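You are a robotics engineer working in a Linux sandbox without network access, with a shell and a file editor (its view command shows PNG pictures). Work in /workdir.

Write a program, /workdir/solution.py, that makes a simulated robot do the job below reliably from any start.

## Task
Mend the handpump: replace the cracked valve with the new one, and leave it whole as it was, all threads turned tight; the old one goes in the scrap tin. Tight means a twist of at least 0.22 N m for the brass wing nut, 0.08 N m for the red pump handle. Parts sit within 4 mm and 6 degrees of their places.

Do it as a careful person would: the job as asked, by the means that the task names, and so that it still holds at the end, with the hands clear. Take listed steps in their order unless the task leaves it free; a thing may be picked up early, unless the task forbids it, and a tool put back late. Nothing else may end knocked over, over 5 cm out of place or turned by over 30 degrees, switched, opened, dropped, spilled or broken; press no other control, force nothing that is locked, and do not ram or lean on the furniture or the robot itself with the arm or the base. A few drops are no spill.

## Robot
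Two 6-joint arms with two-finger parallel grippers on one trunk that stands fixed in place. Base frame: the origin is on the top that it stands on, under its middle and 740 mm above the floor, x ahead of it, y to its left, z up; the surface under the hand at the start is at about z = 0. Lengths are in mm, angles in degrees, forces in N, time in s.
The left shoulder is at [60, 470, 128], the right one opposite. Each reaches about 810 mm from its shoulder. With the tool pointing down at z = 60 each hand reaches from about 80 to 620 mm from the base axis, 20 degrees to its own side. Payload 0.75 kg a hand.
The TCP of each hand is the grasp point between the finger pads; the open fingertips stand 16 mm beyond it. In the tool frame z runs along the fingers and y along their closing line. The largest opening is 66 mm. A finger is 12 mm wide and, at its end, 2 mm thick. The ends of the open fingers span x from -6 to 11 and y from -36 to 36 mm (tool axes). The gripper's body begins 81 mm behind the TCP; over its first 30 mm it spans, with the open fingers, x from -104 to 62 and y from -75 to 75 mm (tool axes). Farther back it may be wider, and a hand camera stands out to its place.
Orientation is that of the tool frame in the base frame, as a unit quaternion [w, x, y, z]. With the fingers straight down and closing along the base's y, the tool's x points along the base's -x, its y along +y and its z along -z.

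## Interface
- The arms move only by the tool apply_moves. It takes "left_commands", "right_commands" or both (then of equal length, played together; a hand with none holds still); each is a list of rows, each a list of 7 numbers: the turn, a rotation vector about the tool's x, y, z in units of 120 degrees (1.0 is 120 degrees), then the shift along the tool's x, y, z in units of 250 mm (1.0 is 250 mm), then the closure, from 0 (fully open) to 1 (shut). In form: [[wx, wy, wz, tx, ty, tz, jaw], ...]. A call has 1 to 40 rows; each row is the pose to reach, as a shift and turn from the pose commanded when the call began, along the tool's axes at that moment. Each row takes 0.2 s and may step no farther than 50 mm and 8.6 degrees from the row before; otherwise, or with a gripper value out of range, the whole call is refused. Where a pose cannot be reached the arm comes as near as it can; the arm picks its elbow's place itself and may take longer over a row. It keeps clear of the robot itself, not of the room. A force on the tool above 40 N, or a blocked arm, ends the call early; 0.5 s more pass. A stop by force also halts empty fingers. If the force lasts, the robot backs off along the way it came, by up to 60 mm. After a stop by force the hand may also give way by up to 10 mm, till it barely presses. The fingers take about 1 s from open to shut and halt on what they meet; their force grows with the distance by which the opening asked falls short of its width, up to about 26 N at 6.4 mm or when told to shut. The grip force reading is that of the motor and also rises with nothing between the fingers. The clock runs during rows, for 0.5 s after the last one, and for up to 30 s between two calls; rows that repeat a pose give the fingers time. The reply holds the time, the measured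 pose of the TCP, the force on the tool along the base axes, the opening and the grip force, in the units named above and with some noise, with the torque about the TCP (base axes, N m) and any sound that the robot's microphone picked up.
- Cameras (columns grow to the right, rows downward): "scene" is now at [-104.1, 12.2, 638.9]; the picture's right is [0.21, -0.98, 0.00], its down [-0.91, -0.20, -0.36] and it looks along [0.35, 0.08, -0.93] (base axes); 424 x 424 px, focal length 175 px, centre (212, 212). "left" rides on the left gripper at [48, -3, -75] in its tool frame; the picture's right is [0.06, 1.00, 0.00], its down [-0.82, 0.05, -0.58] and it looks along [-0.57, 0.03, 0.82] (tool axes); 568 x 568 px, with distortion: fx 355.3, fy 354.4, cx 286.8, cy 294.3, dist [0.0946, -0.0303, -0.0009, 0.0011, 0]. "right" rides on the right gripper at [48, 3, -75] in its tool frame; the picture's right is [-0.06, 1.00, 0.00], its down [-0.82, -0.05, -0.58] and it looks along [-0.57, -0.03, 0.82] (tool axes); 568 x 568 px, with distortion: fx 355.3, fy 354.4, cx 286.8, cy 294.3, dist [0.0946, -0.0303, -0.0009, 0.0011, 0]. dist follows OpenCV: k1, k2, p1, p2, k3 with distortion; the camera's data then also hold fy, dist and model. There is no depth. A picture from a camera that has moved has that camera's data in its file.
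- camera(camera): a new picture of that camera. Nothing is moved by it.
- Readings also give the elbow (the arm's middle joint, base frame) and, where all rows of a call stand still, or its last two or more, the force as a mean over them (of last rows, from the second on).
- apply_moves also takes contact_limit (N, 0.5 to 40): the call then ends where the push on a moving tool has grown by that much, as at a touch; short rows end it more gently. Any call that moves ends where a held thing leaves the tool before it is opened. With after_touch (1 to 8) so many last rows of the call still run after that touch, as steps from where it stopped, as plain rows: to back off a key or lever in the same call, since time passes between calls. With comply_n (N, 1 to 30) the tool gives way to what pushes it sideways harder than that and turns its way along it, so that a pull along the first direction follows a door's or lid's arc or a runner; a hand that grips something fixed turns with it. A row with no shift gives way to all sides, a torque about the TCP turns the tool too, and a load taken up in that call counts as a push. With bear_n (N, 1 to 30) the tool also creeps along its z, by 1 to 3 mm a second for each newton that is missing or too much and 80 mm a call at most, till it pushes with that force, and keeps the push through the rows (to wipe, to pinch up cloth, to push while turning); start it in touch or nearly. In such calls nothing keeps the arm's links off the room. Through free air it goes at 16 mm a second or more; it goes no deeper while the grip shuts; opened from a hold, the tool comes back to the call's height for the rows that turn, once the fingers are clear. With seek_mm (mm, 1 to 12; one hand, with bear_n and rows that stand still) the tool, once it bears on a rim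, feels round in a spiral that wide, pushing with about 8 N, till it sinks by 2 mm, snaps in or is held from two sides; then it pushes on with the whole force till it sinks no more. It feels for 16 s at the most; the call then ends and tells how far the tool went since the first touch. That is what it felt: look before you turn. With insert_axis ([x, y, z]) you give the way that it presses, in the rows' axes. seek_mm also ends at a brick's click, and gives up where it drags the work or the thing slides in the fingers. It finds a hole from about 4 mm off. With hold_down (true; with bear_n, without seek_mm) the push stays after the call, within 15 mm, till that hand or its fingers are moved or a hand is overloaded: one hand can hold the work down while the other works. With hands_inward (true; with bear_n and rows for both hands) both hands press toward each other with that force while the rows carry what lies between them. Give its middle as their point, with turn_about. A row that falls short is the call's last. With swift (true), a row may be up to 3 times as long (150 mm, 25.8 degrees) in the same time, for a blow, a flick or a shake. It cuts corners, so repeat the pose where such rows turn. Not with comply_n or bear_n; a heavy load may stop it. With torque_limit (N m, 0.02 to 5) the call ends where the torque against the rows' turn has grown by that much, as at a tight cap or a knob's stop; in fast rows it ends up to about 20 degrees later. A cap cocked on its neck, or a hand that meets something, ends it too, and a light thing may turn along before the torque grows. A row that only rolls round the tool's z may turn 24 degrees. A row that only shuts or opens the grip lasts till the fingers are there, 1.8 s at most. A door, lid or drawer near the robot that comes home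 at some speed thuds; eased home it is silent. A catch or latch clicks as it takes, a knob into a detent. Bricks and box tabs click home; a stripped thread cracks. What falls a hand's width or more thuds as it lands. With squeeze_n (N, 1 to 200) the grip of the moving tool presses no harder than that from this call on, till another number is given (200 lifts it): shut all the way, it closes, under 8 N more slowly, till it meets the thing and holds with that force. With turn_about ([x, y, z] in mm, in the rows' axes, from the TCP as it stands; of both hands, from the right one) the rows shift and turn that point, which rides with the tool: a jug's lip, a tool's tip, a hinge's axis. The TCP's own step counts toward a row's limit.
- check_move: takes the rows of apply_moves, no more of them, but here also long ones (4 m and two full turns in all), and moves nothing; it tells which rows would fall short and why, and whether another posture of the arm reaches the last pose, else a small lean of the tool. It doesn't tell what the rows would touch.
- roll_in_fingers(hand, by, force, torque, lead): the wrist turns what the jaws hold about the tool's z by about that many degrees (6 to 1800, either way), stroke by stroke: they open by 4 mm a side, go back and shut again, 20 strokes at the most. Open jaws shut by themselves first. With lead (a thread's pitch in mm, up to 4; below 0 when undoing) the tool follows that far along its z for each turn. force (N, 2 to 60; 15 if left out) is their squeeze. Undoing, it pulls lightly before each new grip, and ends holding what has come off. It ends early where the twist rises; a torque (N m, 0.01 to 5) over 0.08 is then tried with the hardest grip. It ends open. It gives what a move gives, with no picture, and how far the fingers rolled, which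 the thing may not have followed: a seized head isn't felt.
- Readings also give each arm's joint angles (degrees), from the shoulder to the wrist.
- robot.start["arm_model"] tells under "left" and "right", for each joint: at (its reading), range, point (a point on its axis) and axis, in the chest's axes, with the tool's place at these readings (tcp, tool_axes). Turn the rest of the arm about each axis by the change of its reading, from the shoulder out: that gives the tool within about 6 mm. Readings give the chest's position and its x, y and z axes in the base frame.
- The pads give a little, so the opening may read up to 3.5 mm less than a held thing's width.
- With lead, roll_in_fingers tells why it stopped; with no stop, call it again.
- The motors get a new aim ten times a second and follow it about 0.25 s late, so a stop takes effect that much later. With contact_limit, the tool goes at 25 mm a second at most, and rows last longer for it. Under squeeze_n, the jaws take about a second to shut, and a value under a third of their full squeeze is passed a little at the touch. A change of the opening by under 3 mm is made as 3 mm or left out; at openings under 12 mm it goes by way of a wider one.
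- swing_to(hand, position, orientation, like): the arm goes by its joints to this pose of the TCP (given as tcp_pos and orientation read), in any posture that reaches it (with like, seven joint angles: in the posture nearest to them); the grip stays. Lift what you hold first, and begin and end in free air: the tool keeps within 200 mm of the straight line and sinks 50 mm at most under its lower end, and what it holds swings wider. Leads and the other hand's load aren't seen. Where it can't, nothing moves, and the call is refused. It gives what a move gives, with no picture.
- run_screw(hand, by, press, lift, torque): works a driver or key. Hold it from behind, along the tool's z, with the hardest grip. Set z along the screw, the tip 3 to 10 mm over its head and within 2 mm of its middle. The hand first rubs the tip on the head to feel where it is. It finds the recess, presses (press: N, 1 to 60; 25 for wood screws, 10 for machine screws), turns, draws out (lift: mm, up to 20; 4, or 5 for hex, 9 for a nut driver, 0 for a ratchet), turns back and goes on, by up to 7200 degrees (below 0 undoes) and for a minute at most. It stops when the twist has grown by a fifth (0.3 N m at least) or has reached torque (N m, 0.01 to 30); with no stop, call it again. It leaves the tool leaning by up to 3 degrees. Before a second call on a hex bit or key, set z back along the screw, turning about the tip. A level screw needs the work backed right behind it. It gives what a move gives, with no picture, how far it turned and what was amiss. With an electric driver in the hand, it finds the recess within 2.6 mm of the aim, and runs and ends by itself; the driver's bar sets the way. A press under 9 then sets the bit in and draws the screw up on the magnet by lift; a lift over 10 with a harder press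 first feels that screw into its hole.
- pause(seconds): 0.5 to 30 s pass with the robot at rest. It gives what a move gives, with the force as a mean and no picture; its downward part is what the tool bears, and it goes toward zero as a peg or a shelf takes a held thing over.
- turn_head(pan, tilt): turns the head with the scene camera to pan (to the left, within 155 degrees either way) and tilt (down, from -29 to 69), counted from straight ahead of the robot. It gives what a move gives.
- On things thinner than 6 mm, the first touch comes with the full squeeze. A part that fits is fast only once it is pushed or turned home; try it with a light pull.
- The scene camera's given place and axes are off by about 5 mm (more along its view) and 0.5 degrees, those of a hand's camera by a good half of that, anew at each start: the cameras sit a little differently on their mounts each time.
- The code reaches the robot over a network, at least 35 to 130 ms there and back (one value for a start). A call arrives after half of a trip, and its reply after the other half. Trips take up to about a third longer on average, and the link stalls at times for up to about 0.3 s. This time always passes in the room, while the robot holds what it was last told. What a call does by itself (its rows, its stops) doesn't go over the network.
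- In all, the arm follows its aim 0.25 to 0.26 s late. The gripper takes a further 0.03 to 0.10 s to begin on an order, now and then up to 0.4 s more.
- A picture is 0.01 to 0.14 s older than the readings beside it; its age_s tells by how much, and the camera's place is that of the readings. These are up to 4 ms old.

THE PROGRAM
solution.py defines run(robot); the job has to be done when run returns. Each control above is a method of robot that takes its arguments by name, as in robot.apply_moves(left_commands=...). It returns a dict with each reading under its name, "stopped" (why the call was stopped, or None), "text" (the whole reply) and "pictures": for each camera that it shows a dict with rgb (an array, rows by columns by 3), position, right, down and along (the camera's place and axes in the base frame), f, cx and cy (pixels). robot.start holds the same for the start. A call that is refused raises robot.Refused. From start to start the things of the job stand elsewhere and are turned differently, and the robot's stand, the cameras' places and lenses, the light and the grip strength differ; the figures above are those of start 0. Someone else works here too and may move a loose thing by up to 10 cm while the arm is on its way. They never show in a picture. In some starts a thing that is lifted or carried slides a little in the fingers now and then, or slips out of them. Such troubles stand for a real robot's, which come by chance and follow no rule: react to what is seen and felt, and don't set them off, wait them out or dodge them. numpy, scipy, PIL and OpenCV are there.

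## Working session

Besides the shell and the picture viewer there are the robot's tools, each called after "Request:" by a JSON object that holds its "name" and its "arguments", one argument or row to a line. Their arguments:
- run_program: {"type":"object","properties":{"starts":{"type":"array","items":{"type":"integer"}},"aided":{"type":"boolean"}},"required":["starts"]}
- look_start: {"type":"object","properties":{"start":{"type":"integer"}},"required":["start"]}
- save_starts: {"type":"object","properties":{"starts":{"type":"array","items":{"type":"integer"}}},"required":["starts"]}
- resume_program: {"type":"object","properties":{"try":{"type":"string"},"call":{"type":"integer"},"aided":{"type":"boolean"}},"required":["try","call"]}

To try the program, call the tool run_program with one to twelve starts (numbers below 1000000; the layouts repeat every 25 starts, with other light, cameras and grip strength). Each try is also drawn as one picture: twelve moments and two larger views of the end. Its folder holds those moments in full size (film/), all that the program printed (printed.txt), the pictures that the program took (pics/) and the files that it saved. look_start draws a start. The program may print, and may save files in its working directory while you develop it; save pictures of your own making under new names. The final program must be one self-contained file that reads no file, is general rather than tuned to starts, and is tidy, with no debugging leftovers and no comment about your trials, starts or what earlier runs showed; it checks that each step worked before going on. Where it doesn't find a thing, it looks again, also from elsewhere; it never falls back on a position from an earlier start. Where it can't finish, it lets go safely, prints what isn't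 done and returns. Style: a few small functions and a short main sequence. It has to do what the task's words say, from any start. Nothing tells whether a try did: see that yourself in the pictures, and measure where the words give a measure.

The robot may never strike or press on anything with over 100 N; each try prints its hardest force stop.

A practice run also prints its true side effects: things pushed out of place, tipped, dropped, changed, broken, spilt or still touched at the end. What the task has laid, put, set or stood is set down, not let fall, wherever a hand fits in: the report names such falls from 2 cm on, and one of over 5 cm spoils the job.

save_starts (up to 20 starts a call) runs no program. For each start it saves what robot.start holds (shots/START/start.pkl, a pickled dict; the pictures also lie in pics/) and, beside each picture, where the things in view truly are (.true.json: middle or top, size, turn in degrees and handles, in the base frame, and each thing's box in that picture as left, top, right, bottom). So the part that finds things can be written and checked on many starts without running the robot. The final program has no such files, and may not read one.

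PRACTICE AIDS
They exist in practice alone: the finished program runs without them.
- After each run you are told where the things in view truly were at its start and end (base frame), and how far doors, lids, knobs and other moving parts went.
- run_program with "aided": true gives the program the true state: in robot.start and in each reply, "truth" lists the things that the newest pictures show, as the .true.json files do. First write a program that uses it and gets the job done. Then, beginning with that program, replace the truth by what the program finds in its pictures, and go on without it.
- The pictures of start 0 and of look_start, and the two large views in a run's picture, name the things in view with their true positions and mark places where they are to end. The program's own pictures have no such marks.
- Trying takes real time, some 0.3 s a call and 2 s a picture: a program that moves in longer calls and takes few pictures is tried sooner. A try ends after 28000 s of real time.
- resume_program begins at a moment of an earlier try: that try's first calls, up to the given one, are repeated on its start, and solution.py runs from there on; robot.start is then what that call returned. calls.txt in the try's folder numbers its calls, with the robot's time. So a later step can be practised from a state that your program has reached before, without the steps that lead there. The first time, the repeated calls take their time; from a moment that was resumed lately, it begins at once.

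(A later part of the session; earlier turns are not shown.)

```bash
cd /workdir && ls && cat core.py
```

```text
__pycache__
bundle.py
calib0.py
core.py
core_old.py
d0.py
dev.py
dv.py
geo.py
kin.py
parts.py
pics
plan1.py
plan2.py
plan3.py
plan4.py
rect.py
runs
sag.py
see.py
sheet.py
shots
solution.py
start0
sysid.py
t1.py
t2.py
t3.py
t4.py
tour.py
v
vis.py
world.py
import cv2
import numpy as np

X, Y, Z = np.eye(3)


# ---------------------------------------------------------------- geometry

def rot(v):
    """Rotation matrix of a rotation vector in degrees."""
    return cv2.Rodrigues(np.radians(np.asarray(v, float)))[0]


def rotvec(R):
    angle = np.array([R[2, 1] - R[1, 2], R[0, 2] - R[2, 0], R[1, 0] - R[0, 1]]) / 2
    if np.trace(R) > 2.9999:
        return np.degrees(angle)
    return np.degrees(cv2.Rodrigues(np.ascontiguousarray(R))[0].ravel())


def pose(R=np.eye(3), p=(0, 0, 0)):
    T = np.eye(4)
    T[:3, :3], T[:3, 3] = R, p
    return T


def inv(T):
    return pose(T[:3, :3].T, -T[:3, :3].T @ T[:3, 3])


def apply(T, points):
    return np.asarray(points, float) @ T[:3, :3].T + T[:3, 3]


def nudge(x):
    return pose(rot(x[:3]), x[3:])


def gap(A, B):
    """The nudge that takes pose A to pose B, in A's axes."""
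    D = inv(A) @ B
    return np.r_[rotvec(D[:3, :3]), D[:3, 3]]


def shift(T, d):
    return pose(p=d) @ T


def turn(T, angle, centre):
    """T turned about the vertical through centre."""
    R = rot(Z * angle)
    return pose(R, centre - R @ centre) @ T


def tool(p, side, lean, roll=0):
    """Tool pose at p whose wrist lies toward the azimuth side, lean degrees off the vertical."""
    return pose(rot(Z * side) @ rot(Y * lean) @ np.diag([1., -1, -1]) @ rot(Z * roll), p)


def between(A, B, mm, deg):
    g = gap(A, B)
    n = int(max(1, np.ceil(np.linalg.norm(g[3:]) / mm), np.ceil(np.linalg.norm(g[:3]) / deg)))
    return [A @ nudge(g * i / n) for i in range(1, n + 1)]


# ---------------------------------------------------------------- the arm

class Arm:
    JOINTS = [0, 1, 3, 4, 5, 6]

    def __init__(self, robot, side):
        self.robot, self.side, self.reply = robot, side, robot.start
        model = robot.start["arm_model"][side]
        chest = np.array(robot.start["chest position"])
        self.at, self.limits, self.point, self.axis = (
            np.array(model[k], float)[self.JOINTS] for k in ("at", "range", "point", "axis"))
        self.point += chest
        self.axis /= np.linalg.norm(self.axis, axis=1)[:, None]
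        self.limits[0] = -60, 76
        u, _, v = np.linalg.svd(np.transpose(model["tool_axes"]))
        self.rest = pose(u @ v, model["tcp"] + chest)
        self.error = np.zeros(18)
        self.command = self.read()
        self.sag, self.way = np.zeros(6), np.zeros(6)
        self.jaw = 0.

    def get(self, name):
        return self.reply[f"{self.side}_{name}"]

    def read(self):
        w, *v = self.get("orientation")
        angle = 2 * np.degrees(np.arctan2(np.linalg.norm(v), w))
        return pose(rot(np.array(v) / np.linalg.norm(v) * angle), self.get("tcp_pos"))

    def joints(self):
        return self.solve(self.read(), np.array(self.get("joint angles"))[self.JOINTS])

    def links(self, q):
        T, out = np.eye(4), []
        for point, axis, angle in zip(self.point, self.axis, q - self.at):
            R = rot(axis * angle)
            T = T @ pose(R, point - R @ point)
            out.append(T)
        return out

    def forward(self, q):
        return self.links(q)[-1] @ self.rest

    def axes(self, q):
        L = self.links(q)
        return (np.array([T[:3, :3] @ a for T, a in zip(L, self.axis)]),
                np.array([apply(T, p) for T, p in zip(L, self.point)]), L[-1] @ self.rest)

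    def solve(self, goal, q):
        for _ in range(40):
            axes, points, T = self.axes(q)
            miss = np.r_[3 * rotvec(goal[:3, :3] @ T[:3, :3].T), goal[:3, 3] - T[:3, 3]]
            if np.abs(miss).max() < 0.01:
                break
            J = np.c_[3 * axes, np.radians(np.cross(axes, T[:3, 3] - points))].T
            step = np.linalg.solve(J.T @ J + 1e-3 * np.eye(6), J.T @ miss)
            q = q + step / max(1, np.abs(step).max() / 20)
        return q

    def weight(self, q):
        """Rough torque of the arm's own weight on each joint, N m."""
        axes, points, T = self.axes(q)
        masses = ((.8, points[1:3].mean(0), 1), (.7, points[3], 2), (.3, points[4], 4),
                  (.8, apply(T, [-10, 0, -110]), 5))
        return sum((np.cross(c - points, -9.81e-3 * m * Z) * axes).sum(1) * (np.arange(6) <= j)
                   for m, c, j in masses)

    def bend(self, q, error=None):
        error = self.error if error is None else error
        return error[:6] + error[6:12] * self.weight(q)

    def here(self):
        q = self.joints()
        return self.forward(q + self.bend(q))

    def aim(self, goal, q):
        """Joint readings at which the tool truly stands at goal."""
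        true = self.solve(goal, q)
        return true - self.bend(true - self.bend(true))

    def send(self, poses, **options):
        """Command these poses, one a row; tells why the call ended early, if it did."""
        for i in range(0, len(poses), 40):
            part = poses[i:i + 40]
            rows = [[*map(float, gap(self.command, T) / np.repeat([120, 250], 3)), self.jaw] for T in part]
            self.reply = self.robot.apply_moves(**{self.side + "_commands": rows}, **options)
            self.command = part[-1]
            why = self.reply["stopped"] or next((f"{k}: {v}" for k, v in self.reply.items() if "out of reach" in k), None)
            if why:
                print('STOP', why)
                self.command = self.forward(self.joints() + self.sag)
                return why

    def follow(self, path, mm=35, deg=8, **options):
        """Go through the true poses of path, leading each joint by its sag and its friction."""
        q, poses = self.joints(), [self.command]
        for T in path:
            last, q = q, self.aim(T, q)
            self.way = np.where(np.abs(q - last) > .06, np.sign(q - last), self.way)
            friction = np.array([.3, .09 * max(self.weight(q)[1], 2), .45, .2, .12, .3])
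            poses += between(poses[-1], self.forward(q + self.sag + self.way * friction), mm, deg)
        return self.send(poses[1:], **options)

    def move(self, goal, mm=30, deg=7, **options):
        return self.follow(between(self.here(), goal, mm, deg), **options)

    def settle(self, goal, within=1., tries=5):
        """Learn the sag here, in free air, till the tool stands at goal."""
        for i in range(tries):
            q = self.joints()
            self.sag = np.clip(self.sag + (self.aim(goal, q) - q) * (.6 if i else .9), -4, 4)
            miss = gap(goal, self.here())
            if np.linalg.norm(miss[3:]) < within and np.linalg.norm(miss[:3]) < within:
                break
            self.follow([goal])
        return i

    def grip(self, width, **options):
        self.jaw = float(np.clip(1 - width / 66, 0, 1))
        self.send([self.command], **options)
        return self.get("grip_width")
```

```bash
cd /workdir && cat see.py parts.py t2.py dv.py
```

```text
from core import *
from scipy.spatial import ConvexHull


# ---------------------------------------------------------------- shapes

class Solid:
    """A convex body: its faces, and its edges with the two faces that meet at each."""

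    def __init__(self, points, colour=None):
        hull = ConvexHull(points)
        self.points, self.colour = hull.points[hull.vertices], colour
        self.planes = np.unique(hull.equations.round(4), axis=0)
        i, k = np.nonzero(hull.neighbors > np.arange(len(hull.neighbors))[:, None])
        faces = hull.equations[np.c_[i, hull.neighbors[i, k]]]
        ends = hull.points[hull.simplices[i[:, None], (k[:, None] + [1, 2]) % 3]]
        flatness = (faces[:, 0, :3] * faces[:, 1, :3]).sum(1)
        edge = flatness < .9999
        self.ends, self.faces, self.sharp = ends[edge], faces[edge], flatness[edge] < .5

    def hides(self, eye, points):
        height, rate = self.planes @ np.r_[eye, 1] + .3, (points - eye) @ self.planes[:, :3].T
        meet = -height / np.where(rate == 0, 1e-9, rate)
        enter, leave = np.where(rate < 0, meet, 0).max(1), np.where(rate < 0, 1, meet).min(1)
        return np.maximum(enter, 0) < np.minimum(leave, 1)


def lathe(profile, colour=None, x=0, y=0, n=40):
    """A round body from (radius, height) pairs."""
    turns = np.arange(n) * 2 * np.pi / n
    return Solid([[x + r * np.cos(a), y + r * np.sin(a), z] for r, z in profile for a in turns], colour)


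def block(x, y, low, high, colour=None, r=0.):
    """A box of half sizes x and y, its edges rounded by r."""
    ball = [rot(Z * a) @ rot(-Y * b) @ X for a in (0, 30, 60, 90) for b in (0, 30, 60, 90)] if r else [0]
    corner = np.array([[x - r, y - r, (high - low) / 2 - r] + r * b * np.ones(3) for b in ball])
    return Solid(np.vstack([corner * [i, j, k] for i in (-1, 1) for j in (-1, 1) for k in (-1, 1)])
                 + Z * (low + high) / 2, colour)


# ---------------------------------------------------------------- pictures

HUES = {"green": (135, 42, .2), "red": (0, 12, .45), "brass": (34, 21, .5), "wood": (39, 14, .15)}
WOOD = np.array([1.12, 1.01, .8])


def balance(rgb):
    """Channel gains that give the wooden top, which fills much of this picture, its own colour."""
    hue, purity, value = cv2.split(cv2.cvtColor(rgb.astype(np.float32), cv2.COLOR_RGB2HSV))
    wood = rgb[(hue > 15) & (hue < 75) & (purity > .1) & (purity < .45) & (value > np.median(value))]
    return (WOOD / np.median(wood / wood.mean(1, keepdims=True), 0)).astype(np.float32)


class Picture:
    def __init__(self, data, place, in_front=(), gains=1):
        self.place, self.rgb, self.in_front = place, data["rgb"], list(in_front)
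        self.focus, self.centre = np.array([data["f"], data["fy"]]), np.array([data["cx"], data["cy"]])
        self.dist = np.array(data["dist"], float)
        self.smooth = cv2.GaussianBlur(self.rgb.astype(np.float32) * gains, (0, 0), .7)
        self.hue, self.purity, _ = cv2.split(cv2.cvtColor(self.smooth + 3, cv2.COLOR_RGB2HSV))

    def mask(self, colour):
        hue, spread, purity = HUES[colour]
        return (np.abs((self.hue - hue + 180) % 360 - 180) < spread) & (self.purity > purity)

    def pixels(self, T, points):
        """Where the points of a thing at pose T show."""
        p = apply(inv(self.place) @ T, points)
        x, y = np.moveaxis(p[..., :2] / np.maximum(p[..., 2:], 1), -1, 0)
        k1, k2, p1, p2, k3 = self.dist
        r = np.minimum(x * x + y * y, 1.8)
        g = 1 + r * (k1 + r * (k2 + r * k3))
        return np.stack([x * g + 2 * p1 * x * y + p2 * (r + 2 * x * x),
                         y * g + 2 * p2 * x * y + p1 * (r + 2 * y * y)], -1) * self.focus + self.centre

    def ground(self, pixels, height):
        """The points at this height that the pixels show."""
        K = np.array([[self.focus[0], 0, self.centre[0]], [0, self.focus[1], self.centre[1]], [0, 0, 1]])
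        flat = cv2.undistortPoints(np.asarray(pixels, float).reshape(-1, 1, 2), K, self.dist)[:, 0]
        rays, eye = np.c_[flat, np.ones(len(flat))] @ self.place[:3, :3].T, self.place[:3, 3]
        return eye + rays * ((height - eye[2]) / rays[:, 2:])

    def shows(self, T, points, others):
        """Which points lie in the picture with none of the (pose, shape) others before them."""
        at = self.pixels(T, points)
        seen = ((at > 4) & (at < len(self.rgb) - 5)).all(1)
        for place, shape in [*self.in_front, *others]:
            eye, there = apply(inv(place), self.place[:3, 3]), apply(inv(place) @ T, points)
            for solid in shape:
                seen[seen] = ~solid.hides(eye, there[seen])
        return seen

    def outline(self, T, shape, others, step=4):
        """Points on a shape's visible edges, their outward normals in the picture and the colour inside."""
        eye, points, normals, colours = apply(inv(T), self.place[:3, 3]), [], [], []
        for solid in shape:
            front = solid.faces @ np.r_[eye, 1] > 0
            rim = front[:, 0] != front[:, 1]
            use = rim | front[:, 0] & solid.sharp
            ends, at = solid.ends[use], self.pixels(T, solid.ends[use])
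            length = np.cumsum(np.r_[0, np.linalg.norm(at[:, 1] - at[:, 0], axis=1).clip(1e-3, 600)])
            i, part = np.divmod(np.interp(np.arange(step / 2, length[-1], step), length, range(len(length))), 1)
            i = i.astype(int)
            along = ends[i, 1] - ends[i, 0]
            p = ends[i, 0] + along * part[:, None]
            normal = (self.pixels(T, p + along * .01) - self.pixels(T, p))[:, ::-1] * [1, -1]
            outward = (normal * (self.pixels(T, p) - self.pixels(T, solid.points.mean(0)))).sum(1)
            points.append(p)
            normals.append(normal * (np.sign(outward) / (np.linalg.norm(normal, axis=1) + 1e-12))[:, None])
            colours.append(np.where(rim[use][i], solid.colour or "", ""))
        points, normals, colours = map(np.concatenate, (points, normals, colours))
        seen = self.shows(T, points, [(T, shape), *others])
        return points[seen], normals[seen], colours[seen]

    def edges(self, at, normals, reach, colours=None):
        """How far along each normal the picture has an edge (given colours: where that colour ends)."""
        steps = np.arange(-reach - 1, reach + 1.1, .5 if colours is None else 1)
        line = at[:, None] + normals[:, None] * steps[:, None]

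        def sample(image, rows):
            return sum(cv2.remap(image, (line + k * normals[:, None, ::-1] * [1, -1])[rows].astype(np.float32), None,
                                 cv2.INTER_LINEAR, borderMode=cv2.BORDER_REPLICATE) for k in (-1.5, 0, 1.5)) / 3

        if colours is None:
            profile = sample(self.smooth, slice(None))
            slope = np.linalg.norm(profile[:, 2:] - profile[:, :-2], axis=2)
        else:
            slope = np.zeros((len(at), len(steps) - 2))
            for colour in set(colours) - {""}:
                profile = sample(cv2.GaussianBlur(self.mask(colour).astype(np.float32), (0, 0), 1.5), colours == colour)
                slope[colours == colour] = 25 * (profile[:, :-2] - profile[:, 2:]).clip(0)
        before, middle, after, steps = slope[:, :-2], slope[:, 1:-1], slope[:, 2:], steps[2:-2]
        peak = middle * (middle >= after) * (middle > before)
        best = np.arange(len(at)), np.argmax(np.sqrt(peak) * np.exp(-.75 * (steps / reach) ** 2), 1)
        fine = (before - after)[best] / np.minimum((before + after - 2 * middle)[best], -1e-6) / 2
        return np.where(peak[best] > 4, steps[best[1]] + fine * (steps[1] - steps[0]), np.nan)


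def fit(pictures, T, shape, doubt, others=(), rough=(), fine=(6, 4, 3, 2, 2)):
    """Lay a shape on its edges in the pictures, starting at pose T, which may be off by doubt (a nudge).

    Gives the pose, the share of its edges that were found, and how firmly they fix each nudge."""
    start, prior = T, np.linalg.inv(doubt if np.ndim(doubt) == 2 else np.diag(np.square(doubt)))
    for i, reach in enumerate([*rough, *fine]):
        slopes, misses = [np.zeros((0, 6))], [[]]
        for picture in pictures:
            points, normals, colours = picture.outline(T, shape, others)
            if len(points):
                at = picture.pixels(T, points)
                misses.append(picture.edges(at, normals, reach, colours if i < len(rough) else None))
                slopes.append(np.stack([((picture.pixels(T @ nudge(e), points) - at) * normals).sum(1) * 1e3
                                        for e in np.eye(6) * 1e-3], 1))
        J, miss, step = np.vstack(slopes), np.nan_to_num(np.concatenate(misses), nan=1e3), np.zeros(6)
        for k in range(6):
            weight = 1 / (1 + ((miss - J @ step) / (reach / min(k + 1, 4))) ** 2) ** 2 / (2 + reach ** 2 / 4)
            firm = J.T @ (J * weight[:, None])
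            step = np.linalg.solve(firm + prior, J.T @ (weight * miss) - prior @ gap(start, T))
        T = T @ nudge(step)
    return T, (np.abs(miss - J @ step) < 1).sum() / max(len(miss), 30), firm
from see import *

STUD = 60
BASE = [block(43.75, 84, 0, 10.7, "green", 2.5), lathe([(39.7, 10.7), (36.9, 40.5)], "green"),
        *[lathe([(4, 10.7), (4, 155)], y=y, n=20) for y in (-STUD, STUD)]]
BARREL = [lathe([(29, 35), (29, 135)], "green")]
PLATE = [block(29, 75, 135, 147)]
HANDLE = [lathe([(5, 67), (5, 201)], n=20), lathe([(9, 201), (9, 214)], "red", n=20), block(9, 36, 213.5, 228, "red", 4)]
HUBS = [lathe([(9, 147), (9, 159)], "brass", y=y, n=20) for y in (-STUD, STUD)]
PUMP = BASE + BARREL + PLATE + HANDLE + HUBS


def fingers(width, spare=0.):
    return [Solid([[x, s * (width / 2 + y), z + spare] for z, xs, ys in ((16, (-1.5, 8.5), (0, 2)), (-50, (-24, 24), (6, 25)))
                   for x in (xs[0] - spare, xs[1] + spare) for y in (ys[0] - spare, ys[1] + spare)]) for s in (-1, 1)]


def carry(T):
    """The matrix that takes a nudge of frame T into the axes that T is given in."""
    R = T[:3, :3]
    return np.block([[R, 0 * R], [np.radians(np.cross(T[:3, 3], R.T).T), R]])
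from dv import *
from parts import *
import sys,time
DOUBT=np.r_[1,1,1,2,2,2,.01,.2,.3,.5,.5,.01,.3,.3,.3,3,3,3]
MID=pose(p=[0,0,110])
class Cal:
    def __init__(s,arms): s.arms=arms;s.seen=[];s.x=np.zeros(3);s.cov=np.diag(np.r_[DOUBT,DOUBT,10,30,30]**2)
    @property
    def pump(s): return pose(rot(Z*s.x[0]),[s.x[1],s.x[2],0])
    def slopes(s,A,q):
        true=q+A.bend(q);axes,points,T=A.axes(true);C=T@A.mount@nudge(A.error[12:])
        tw=carry(inv(s.pump))@np.c_[axes,np.radians(np.cross(points,axes))].T
        J=np.zeros((6,39));o=18*s.arms.index(A)
        J[:,o:o+18]=-np.c_[tw,tw*A.weight(q),carry(inv(s.pump)@C)];J[2,36]=1;J[3:,37:]=s.pump[:2,:3].T
        return C,J
    def adjust(s):
        for _ in range(3):
            x=np.r_[s.arms[0].error,s.arms[1].error,s.x];H=np.diag(1/np.r_[DOUBT,DOUBT,1e3,1e3,1e3]**2);g=-H@x;s.res=[]
            for A,q,rel,W in s.seen:
                C,J=s.slopes(A,q);m=gap(s.pump,C@rel);H=H+J.T@W@J;g=g+J.T@W@m;s.res.append((m@W@m,carry(inv(MID))@m))
            x=x+np.linalg.solve(H,g);s.arms[0].error,s.arms[1].error,s.x=x[:18],x[18:36],x[36:]
        s.cov=np.linalg.inv(H)
def run(run,ims,verbose=False):
    arms=[armof(run,k) for k in('left','right')];K=Cal(arms);K.x=np.array([0,130,80.])
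    st=pickle.load(open(run+'/start.pk','rb'));out=[];keep=[]
    for A in arms: A.mount=inv(A.read())@camof(st['pictures'][A.side])
    for f in sorted(glob.glob(run+'/*_v.pkl')):
        A=arms['r_' in f[-8:]];d,_,M=load(f,A);q=A.joints();C,J=K.slopes(A,q)
        if not hasattr(A,'gains'): A.gains=balance(d['pic']['rgb'])
        p=Picture(d['pic'],C,[(A.here(),fingers(A.get('grip_width'),3))],A.gains)
        shape=[Solid(x.points-Z*110,x.colour) for x in PUMP] if 'shape' not in globals() else shape
        B=carry(inv(MID))@J;cov=B@K.cov@B.T+np.diag([.3,.3,.3,1,1,1])**2
        T,share,firm=max((fit([p],K.pump@MID,shape,cov,rough=r) for r in ((),(45,30,20,12,8))),key=lambda r:r[1])
        out.append(share);T=T@inv(MID)
        if verbose: ims.append(draw(p,[(T,PUMP)],.6,text='%s %.2f'%(f[-14:],share)))
        W=np.linalg.inv(np.linalg.inv(firm+1e-4*np.eye(6))+np.diag([.1,.1,.1,.2,.2,.2])**2);B=carry(inv(MID));W=B.T@W@B
        K.seen.append((A,q,inv(C)@T,W*(share>.65)));K.adjust();keep.append((f,inv(T)@C))
    print(run[-7:],np.array(out),'chi',np.array([r[0] for r in K.res]).round(0),K.x)
    pickle.dump((keep,[A.error for A in arms],K.x,[A.gains for A in arms]),open(run+'/cal.pk','wb'))
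    return K
if __name__=='__main__':
    ims=[];Ks=[];t0=time.time()
    for r in sorted(glob.glob('runs/017_start*')): Ks.append(run(r,ims,r.endswith('t10')))
    grid(ims,5);print(time.time()-t0)
    E=np.array([A.error for K in Ks for A in K.arms]);print(E.mean(0),E.std(0),sep='\n')
    print(np.array([[r[1] for r in K.res] for K in Ks]).mean(0));print(np.array([[r[1] for r in K.res] for K in Ks]).std(0).mean(0))
# offline helpers
from see import *
import pickle,glob,os
np.set_printoptions(precision=2,suppress=True,linewidth=170)
class Rb: pass
def armof(run,side):
    rb=Rb();rb.start=pickle.load(open(run+'/start.pk','rb'));return Arm(rb,side)
def camof(p): 
    u,_,v=np.linalg.svd(np.c_[p['right'],p['down'],p['along']]);return pose(u@v,p['position'])
def load(f,A=None):
    d=pickle.load(open(f,'rb'));A=A or armof(os.path.dirname(f),d['side']);A.reply=d['last']
    M=inv(A.read())@camof(d['pic']);return d,A,M
def draw(p,items,k=1.,flip=True,crop=None,text=''):
    im=cv2.resize(p.rgb[:,:,::-1],None,fx=k,fy=k,interpolation=cv2.INTER_CUBIC if k>1 else cv2.INTER_AREA)
    for n,(T,shape) in enumerate(items):
        P,_,_=p.outline(T,shape,[it for j,it in enumerate(items) if j!=n],step=5/k)
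        for u in p.pixels(T,P): cv2.circle(im,tuple((((u+.5)*k-.5)*16).astype(int)),12,[(255,0,255),(255,255,0),(0,255,255)][n%3],-1,cv2.LINE_AA,4)
    if crop is not None:
        c,h=crop;c=(np.array(c)*k).astype(int);h=int(h*k);im=cv2.copyMakeBorder(im,h,h,h,h,0);c=c.clip(0,len(im)-2*h);im=im[c[1]:c[1]+2*h,c[0]:c[0]+2*h]
    im=np.ascontiguousarray(im[::-1,::-1] if flip else im);cv2.putText(im,text,(4,16),0,.5,(0,255,255),1);return im
def grid(ims,cols,out='/workdir/v/a.png'):
    ims=list(ims);h=max(i.shape[0] for i in ims);w=max(i.shape[1] for i in ims)
    ims=[cv2.copyMakeBorder(i,0,h-i.shape[0],0,w-i.shape[1],0) for i in ims]
    while len(ims)%cols: ims.append(ims[0]*0)
    cv2.imwrite(out,np.vstack([np.hstack(ims[i:i+cols]) for i in range(0,len(ims),cols)]))
```

```bash
cd /workdir && cat d0.py world.py solution.py; cat plan4.py; cat sheet.py; ls runs/017_start1; ls shots/0 shots/0/pics
```

```text
from core_old import *
import pickle
np.set_printoptions(precision=2,suppress=True,linewidth=170)
CAL={'left':[0.06,0.15,0.39,0.61,0.02,-2.35, 0,-0.01,-0.21,-0.03,0.5,0.03, 0.01,-0.02,0.12,-0.4,0.36,-2.47],
     'right':[0.31,0.88,-1.26,-2.48,2.04,1.92, 0,-0.05,0.25,0.46,-0.02,0, -0.05,0.3,0.38,-3.81,3.29,-3.88]}
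N=[0]
def snap(A,tag,cam=None):
    r=A.robot.camera(camera=cam or A.side)
    d=dict(pic=r['pictures'][cam or A.side],last={k:v for k,v in A.reply.items() if k!='pictures'},truth=r.get('truth'),side=A.side,here=A.here(),error=A.error.copy())
    pickle.dump(d,open(f'{N[0]:03d}{A.side[0]}_{tag}.pkl','wb'));N[0]+=1
    return d
def state(A,tag=''):
    T=A.here();z=-T[:3,2]
    print(tag,'t',A.reply['t'],'p',T[:3,3],'side %.1f lean %.1f'%(np.degrees(np.arctan2(z[1],z[0])),np.degrees(np.arccos(z[2]))),'q',np.round(A.joints()).astype(int),'F',A.get('force'),'M',A.get('torque'),'w',A.get('grip_width'),A.get('gripper_force'),*[f'{k}: {v}' for k,v in A.reply.items() if 'sound' in k or 'heard' in k])
def truth(d,*names):
    for t in d['truth'] or []:
        if any(n in t['name'] for n in names): print('    ',t['name'],t.get('centre'),t['yaw'],t.get('tilt'),t.get('foot_top_z'),{k:v for k,v in t.items() if k not in('name','centre','yaw','tilt','size','box','foot_top_z')})
def arms(robot,fresh=True):
    out=[]
    for s in('left','right'):
        A=Arm(robot,s);A.error=np.array(CAL[s]);out.append(A)
    return out
def view(eye,target,side):
    from dev import look
    return look(np.array(eye,float),target,side=side)
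def tr(A,*names): truth(A.reply,*names)
def at(point,side,lean,c): return tool(point,side,lean)@pose(p=-np.array(c,float))
def nutpose(base,psi,kind,lean=45):
    return at(base+Z*(9 if kind=='hub' else 15.5),psi,lean,(3.5,0,11) if kind=='hub' else (3,0,8))
def nut_truth(A,y):
    c=[t for t in A.reply['truth'] if 'nut' in t['name']]
    return min(c,key=lambda t:abs(t['centre'][1]-y)) if c else None
def resume(robot,s=0):
    if 'arm_model' not in robot.start: robot.start['arm_model']=pickle.load(open(f'/workdir/shots/{s}/start.pkl','rb'))['arm_model']
    return arms(robot)
def nt(A,y):
    t=nut_truth(A,y);return (t['centre'],t['yaw'],t['tilt'],t['foot_top_z']) if t else None
def arc(base,a,b,kind,dz=0,up=0):
    n=int(np.ceil(abs(b-a)/6));return [shift(nutpose(base,a+(b-a)*i/n,kind),Z*(up+dz*i/n)) for i in range(1,n+1)]
from core import *
import pickle
np.set_printoptions(precision=1,suppress=True,linewidth=170)
LAY=pickle.load(open('/workdir/v/layouts.pkl','rb'))
class Rb: start=pickle.load(open('/workdir/shots/0/start.pkl','rb'))
AL,AR=Arm(Rb,'left'),Arm(Rb,'right');ARM={'left':AL,'right':AR}
def boxpts(lo,hi,st=7):
    g=np.stack(np.meshgrid(*[np.linspace(a,b,max(2,int((b-a)/st)+2)) for a,b in zip(lo,hi)]),-1).reshape(-1,3)
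    return g[((g==lo)|(g==hi)).any(1)]
def hand(w):
    F=[]
    for z in np.arange(16,-75,-3.):
        hx=np.interp(z,[-75,-50,-6,16],[30,30,13,5]);cx=np.interp(z,[-50,16],[0,3.5]);inner=w/2+(16-z)*.04;outer=w/2+np.interp(z,[-75,-52,16],[29,29,2])
        F+=[[cx+a*hx,s*y,z] for a in(-1,-.5,0,.5,1) for s in(-1,1) for y in(inner,outer)]
    B=np.vstack([boxpts([-22,-75,-105],[22,75,-74]),boxpts([35,-20,-100],[62,20,-73]),boxpts([-104,-35,-150],[-40,35,-93],12),boxpts([-40,-35,-240],[40,35,-105],12)])
    return np.array(F),B
def sbox(P,lo,hi):
    d=np.maximum(np.array(lo)-P,P-hi);return np.linalg.norm(np.maximum(d,0),axis=1)+np.minimum(d.max(1),0)
def scyl(P,x,y,r,z0,z1):
    d=np.c_[np.hypot(P[:,0]-x,P[:,1]-y)-r,np.maximum(z0-P[:,2],P[:,2]-z1)];return np.linalg.norm(np.maximum(d,0),axis=1)+np.minimum(d.max(1),0)
def leaflet(P,s):
    (x,y),yaw=LAY[s]['leaf'];Q=apply(inv(pose(rot(Z*(yaw+90)),[x,y,0])@pose(rot(Y*29),[-96.5,0,0])),P)
    return sbox(Q,[0,-210,0],[40,210,303])
PARTS=dict(table=lambda P:P[:,2],base=lambda P:np.minimum(sbox(P,[86,-4,0],[174,164,15]),scyl(P,130,80,39,0,40.5)),
 studs=lambda P:np.minimum(scyl(P,130,20,4,0,156),scyl(P,130,140,4,0,156)),barrel=lambda P:np.minimum(scyl(P,130,80,29,0,135),sbox(P,[52,70,75],[110,90,120])),
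 plate=lambda P:sbox(P,[101,5,135],[159,155,147]),rod=lambda P:scyl(P,130,80,5,135,215),handle=lambda P:sbox(P,[121,44,213],[139,116,228]),handlex=lambda P:sbox(P,[94,71,213],[166,89,228]),
 mast=lambda P:np.minimum(scyl(P,0,0,52,0,45),scyl(P,0,0,32,0,700)),ring=lambda P:scyl(P,280,-160,26,0,36),
 bases=lambda P:np.minimum(scyl(P,60,470,100,0,90),scyl(P,60,-470,100,0,90)))
def ik(side,T,q0=None):
    A=ARM[side];w=T[:3,3]-200*T[:3,2];best=None
    q1=np.degrees(np.arctan2(A.point[0][1]-w[1],w[0]-60))
    for q4,q5 in ((0,90),(50,50),(-50,50),(0,-40)) if q0 is None else [(0,0)]:
        q=A.solve(T,np.array([q1,0,100,q4,q5,0.]) if q0 is None else q0);q[3:]=(q[3:]+180)%360-180
        e=np.abs(gap(T,A.forward(q))).max();m=np.minimum(q-A.limits[:,0],A.limits[:,1]-q).min()
        if e<.5 and (best is None or (m>0)+(q[4]>0)*.5>best[0]): best=((m>0)+(q[4]>0)*.5,q,m)
    return best[1:] if best else (None,-99)
def check(side,T,w,parts=PARTS,skip=(),starts=range(25),q0=None):
    q,m=ik(side,T,q0);F,B=hand(w);P=apply(T,np.vstack([F,B]));r=np.zeros(len(P))
    if q is not None:
        _,pt,_=ARM[side].axes(q);t=np.linspace(0,1,15)[:,None]
        Lk=np.vstack([pt[1]+(pt[2]-pt[1])*t,pt[2]+(pt[3]-pt[2])*t,pt[3]+(pt[4]-pt[3])*t]);n0=len(P);P=np.vstack([P,Lk]);r=np.r_[r,np.full(45,35)]
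    d={k:(f(P)-r)[:(n0 if k=='bases' and q is not None else None)].min() for k,f in parts.items() if k not in skip}
    lf=[(leaflet(P,s)-r).min() for s in starts];d['leaf%d'%list(starts)[np.argmin(lf)]]=min(lf)
    return q,m,d
def show(tag,side,T,w,skip=('handlex',),n=4,**k):
    q,m,d=check(side,T,w,skip=skip,**k)
    print(tag,side[0],'q',None if q is None else np.round(q).astype(int),'m %.0f'%m,' '.join('%s %.0f'%kv for kv in sorted(d.items(),key=lambda kv:kv[1])[:n]))
    return q
def at(point,side,lean,c,roll=0): return tool(point,side,lean,roll)@pose(p=-np.array(c,float))
if __name__=='__main__':
    for side,y,azs in(('left',140,(-20,-10,0,45,90,98)),('right',20,(-82,-75,-40,0,10,20))):
      for lean in (35,45):
        for a in azs: show(f'nut az{a} lean{lean}',side,at([130,y,156],a,lean,(3.5,0,11)),54,skip=('handlex','plate','studs'))
    for side,y,azs in(('left',140,(30,50,70)),('right',20,(-30,-50,-70))):
      for lean in (20,25,30,35):
        for a in azs:
            d=[check(side,at([130+16*np.cos(t),y+16*np.sin(t),158],a,lean,(3.5,0,16)),0,skip=('handlex','plate','studs'),starts=[5]) for t in np.arange(8)*np.pi/4]
            print('spin',side,a,lean,'m %.0f'%min(x[1] for x in d),'clear %.0f'%min(min(x[2].values()) for x in d))
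import sys,time,pickle
sys.path.insert(0,'/workdir')
from core import *
np.set_printoptions(precision=2,suppress=True,linewidth=170)
VL=[(50,15,320,130),(90,45,300,80),(90,55,210,80),(70,35,240,130),(70,15,210,130),(10,0,260,130),(-20,15,190,130),(50,15,320,130)]
VR=[(-55,10,320,130),(-85,45,260,130),(-70,55,220,80),(-40,55,260,80),(-55,20,210,130),(-25,15,210,130),(-55,10,320,130)]
N=[0]
def snap(A,tag):
    r=A.robot.camera(camera=A.side)
    pickle.dump(dict(pic=r['pictures'][A.side],last={k:v for k,v in A.reply.items() if k!='pictures'},truth=r.get('truth'),side=A.side),open(f'{N[0]:03d}{A.side[0]}_{tag}.pkl','wb'));N[0]+=1
def run(robot):
    t0=time.time()
    pickle.dump(robot.start,open('start.pk','wb'))
    for side,V,W in(('left',VL,[([100,230,0],30,-10,400),([250,50,0],70,-20,400)]),('right',VR,[([80,-220,0],-10,-10,380),([270,-60,0],-60,-15,380)])):
        A=Arm(robot,side);p=robot.start['pictures'][side]
        M=inv(A.read())@pose(np.c_[p['right'],p['down'],p['along']],p['position'])
        def view(target,side,lean,dist):
            T=tool([0,0,0],side,lean);return shift(T,np.array(target)-apply(T@M,[0,0,dist]))
        for k,(s,l,d,z) in enumerate(V):
            G=view([130,80,z],s,l,d);A.move(G);m=[gap(G,A.here())[3:]]
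            if k in(1,3,4):
                for i in range(3):
                    A.settle(G,0.01,1);m.append(gap(G,A.here())[3:])
            print(side,k,np.linalg.norm(m,axis=1),A.sag)
            if k<len(V)-1: snap(A,'v')
            if k==1:
                A.grip(20);snap(A,'w20');A.grip(66)
        for w in W: A.move(view(*w));snap(A,'t')
        A.move(tool([270,330 if side=='left' else -330,350],0,0))
    print(A.reply['t'],time.time()-t0)
from plan2 import *
VL=[(50,15,320,130),(90,45,300,80),(90,55,210,80),(70,35,240,130),(70,15,210,130),(10,0,260,130),(-20,15,190,130)]
VR=[(-55,10,320,130),(-85,45,260,130),(-70,55,220,80),(-40,55,260,80),(-55,20,210,130),(-25,15,210,130)]
def pathcheck(arm,Ts,w=66,skip=('handlex',),starts=[5,10,17,22,24,2,19]):
    for A,B in zip(Ts,Ts[1:]):
        R=[check(arm,T,w,skip=skip,starts=starts) for T in between(A,B,25,8)]
        d=min((v,k) for r in R for k,v in r[2].items());print(arm,B[:3,3],'m %.0f'%min(r[1] for r in R),d[1],'%.0f'%d[0],np.round(R[-1][0]) if R[-1][0] is not None else None)
if __name__=='__main__':
  for arm,V in(('left',VL),('right',VR)):
    Ts=[ARM[arm].read()]+[view(arm,[130,80,z],s,l,d) for s,l,d,z in V]
    Ts+=[view(arm,[130,80,130],*V[0][:3])]
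    if arm=='left': Ts+=[view(arm,[100,230,0],30,-10,400),view(arm,[250,50,0],70,-20,400)]
    else: Ts+=[view(arm,[80,-220,0],-10,-10,380),view(arm,[270,-60,0],-60,-15,380)]
    pathcheck(arm,Ts)
import sys,pickle,cv2,numpy as np,glob,os
def sheet(files,out,cols=3,scale=1.0,flip=True,crop=None):
    ims=[]
    for f in files:
        im=pickle.load(open(f,'rb'))['pic']['rgb'][:,:,::-1] if f.endswith('pkl') else cv2.imread(f)
        if crop: im=im[crop[1]:crop[3],crop[0]:crop[2]]
        if flip: im=im[::-1,::-1]
        im=cv2.resize(np.ascontiguousarray(im),None,fx=scale,fy=scale,interpolation=cv2.INTER_AREA if scale<1 else cv2.INTER_CUBIC)
        cv2.putText(im,os.path.basename(f)[:-4],(5,18),0,0.55,(0,255,255),2);ims.append(im)
    h=max(i.shape[0] for i in ims);w=max(i.shape[1] for i in ims)
    ims=[cv2.copyMakeBorder(i,0,h-i.shape[0],0,w-i.shape[1],0) for i in ims]
    while len(ims)%cols: ims.append(ims[0]*0)
    cv2.imwrite(out,np.vstack([np.hstack(ims[i:i+cols]) for i in range(0,len(ims),cols)]))
if __name__=='__main__':
    import argparse
    a=argparse.ArgumentParser();a.add_argument('f',nargs='+');a.add_argument('-c',type=int,default=3);a.add_argument('-s',type=float,default=1);a.add_argument('-n',action='store_true');a.add_argument('-o',default='v/s.png');a.add_argument('-r',type=int,nargs=4)
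    a=a.parse_args();sheet(a.f,a.o,a.c,a.s,not a.n,a.r)
000l_v.pkl
001l_v.pkl
002l_w20.pkl
003l_v.pkl
004l_v.pkl
005l_v.pkl
006l_v.pkl
007l_v.pkl
008l_t.pkl
009l_t.pkl
010r_v.pkl
011r_v.pkl
012r_w20.pkl
013r_v.pkl
014r_v.pkl
015r_v.pkl
016r_v.pkl
017r_t.pkl
018r_t.pkl
cal.pk
calls.txt
film
film.png
pics
printed.txt
solution.py
start.pk
shots/0:
pics
start.pkl

shots/0/pics:
000_left.json
000_left.png
000_left.true.json
000_right.json
000_right.png
000_right.true.json
000_scene.json
000_scene.png
000_scene.true.json
```

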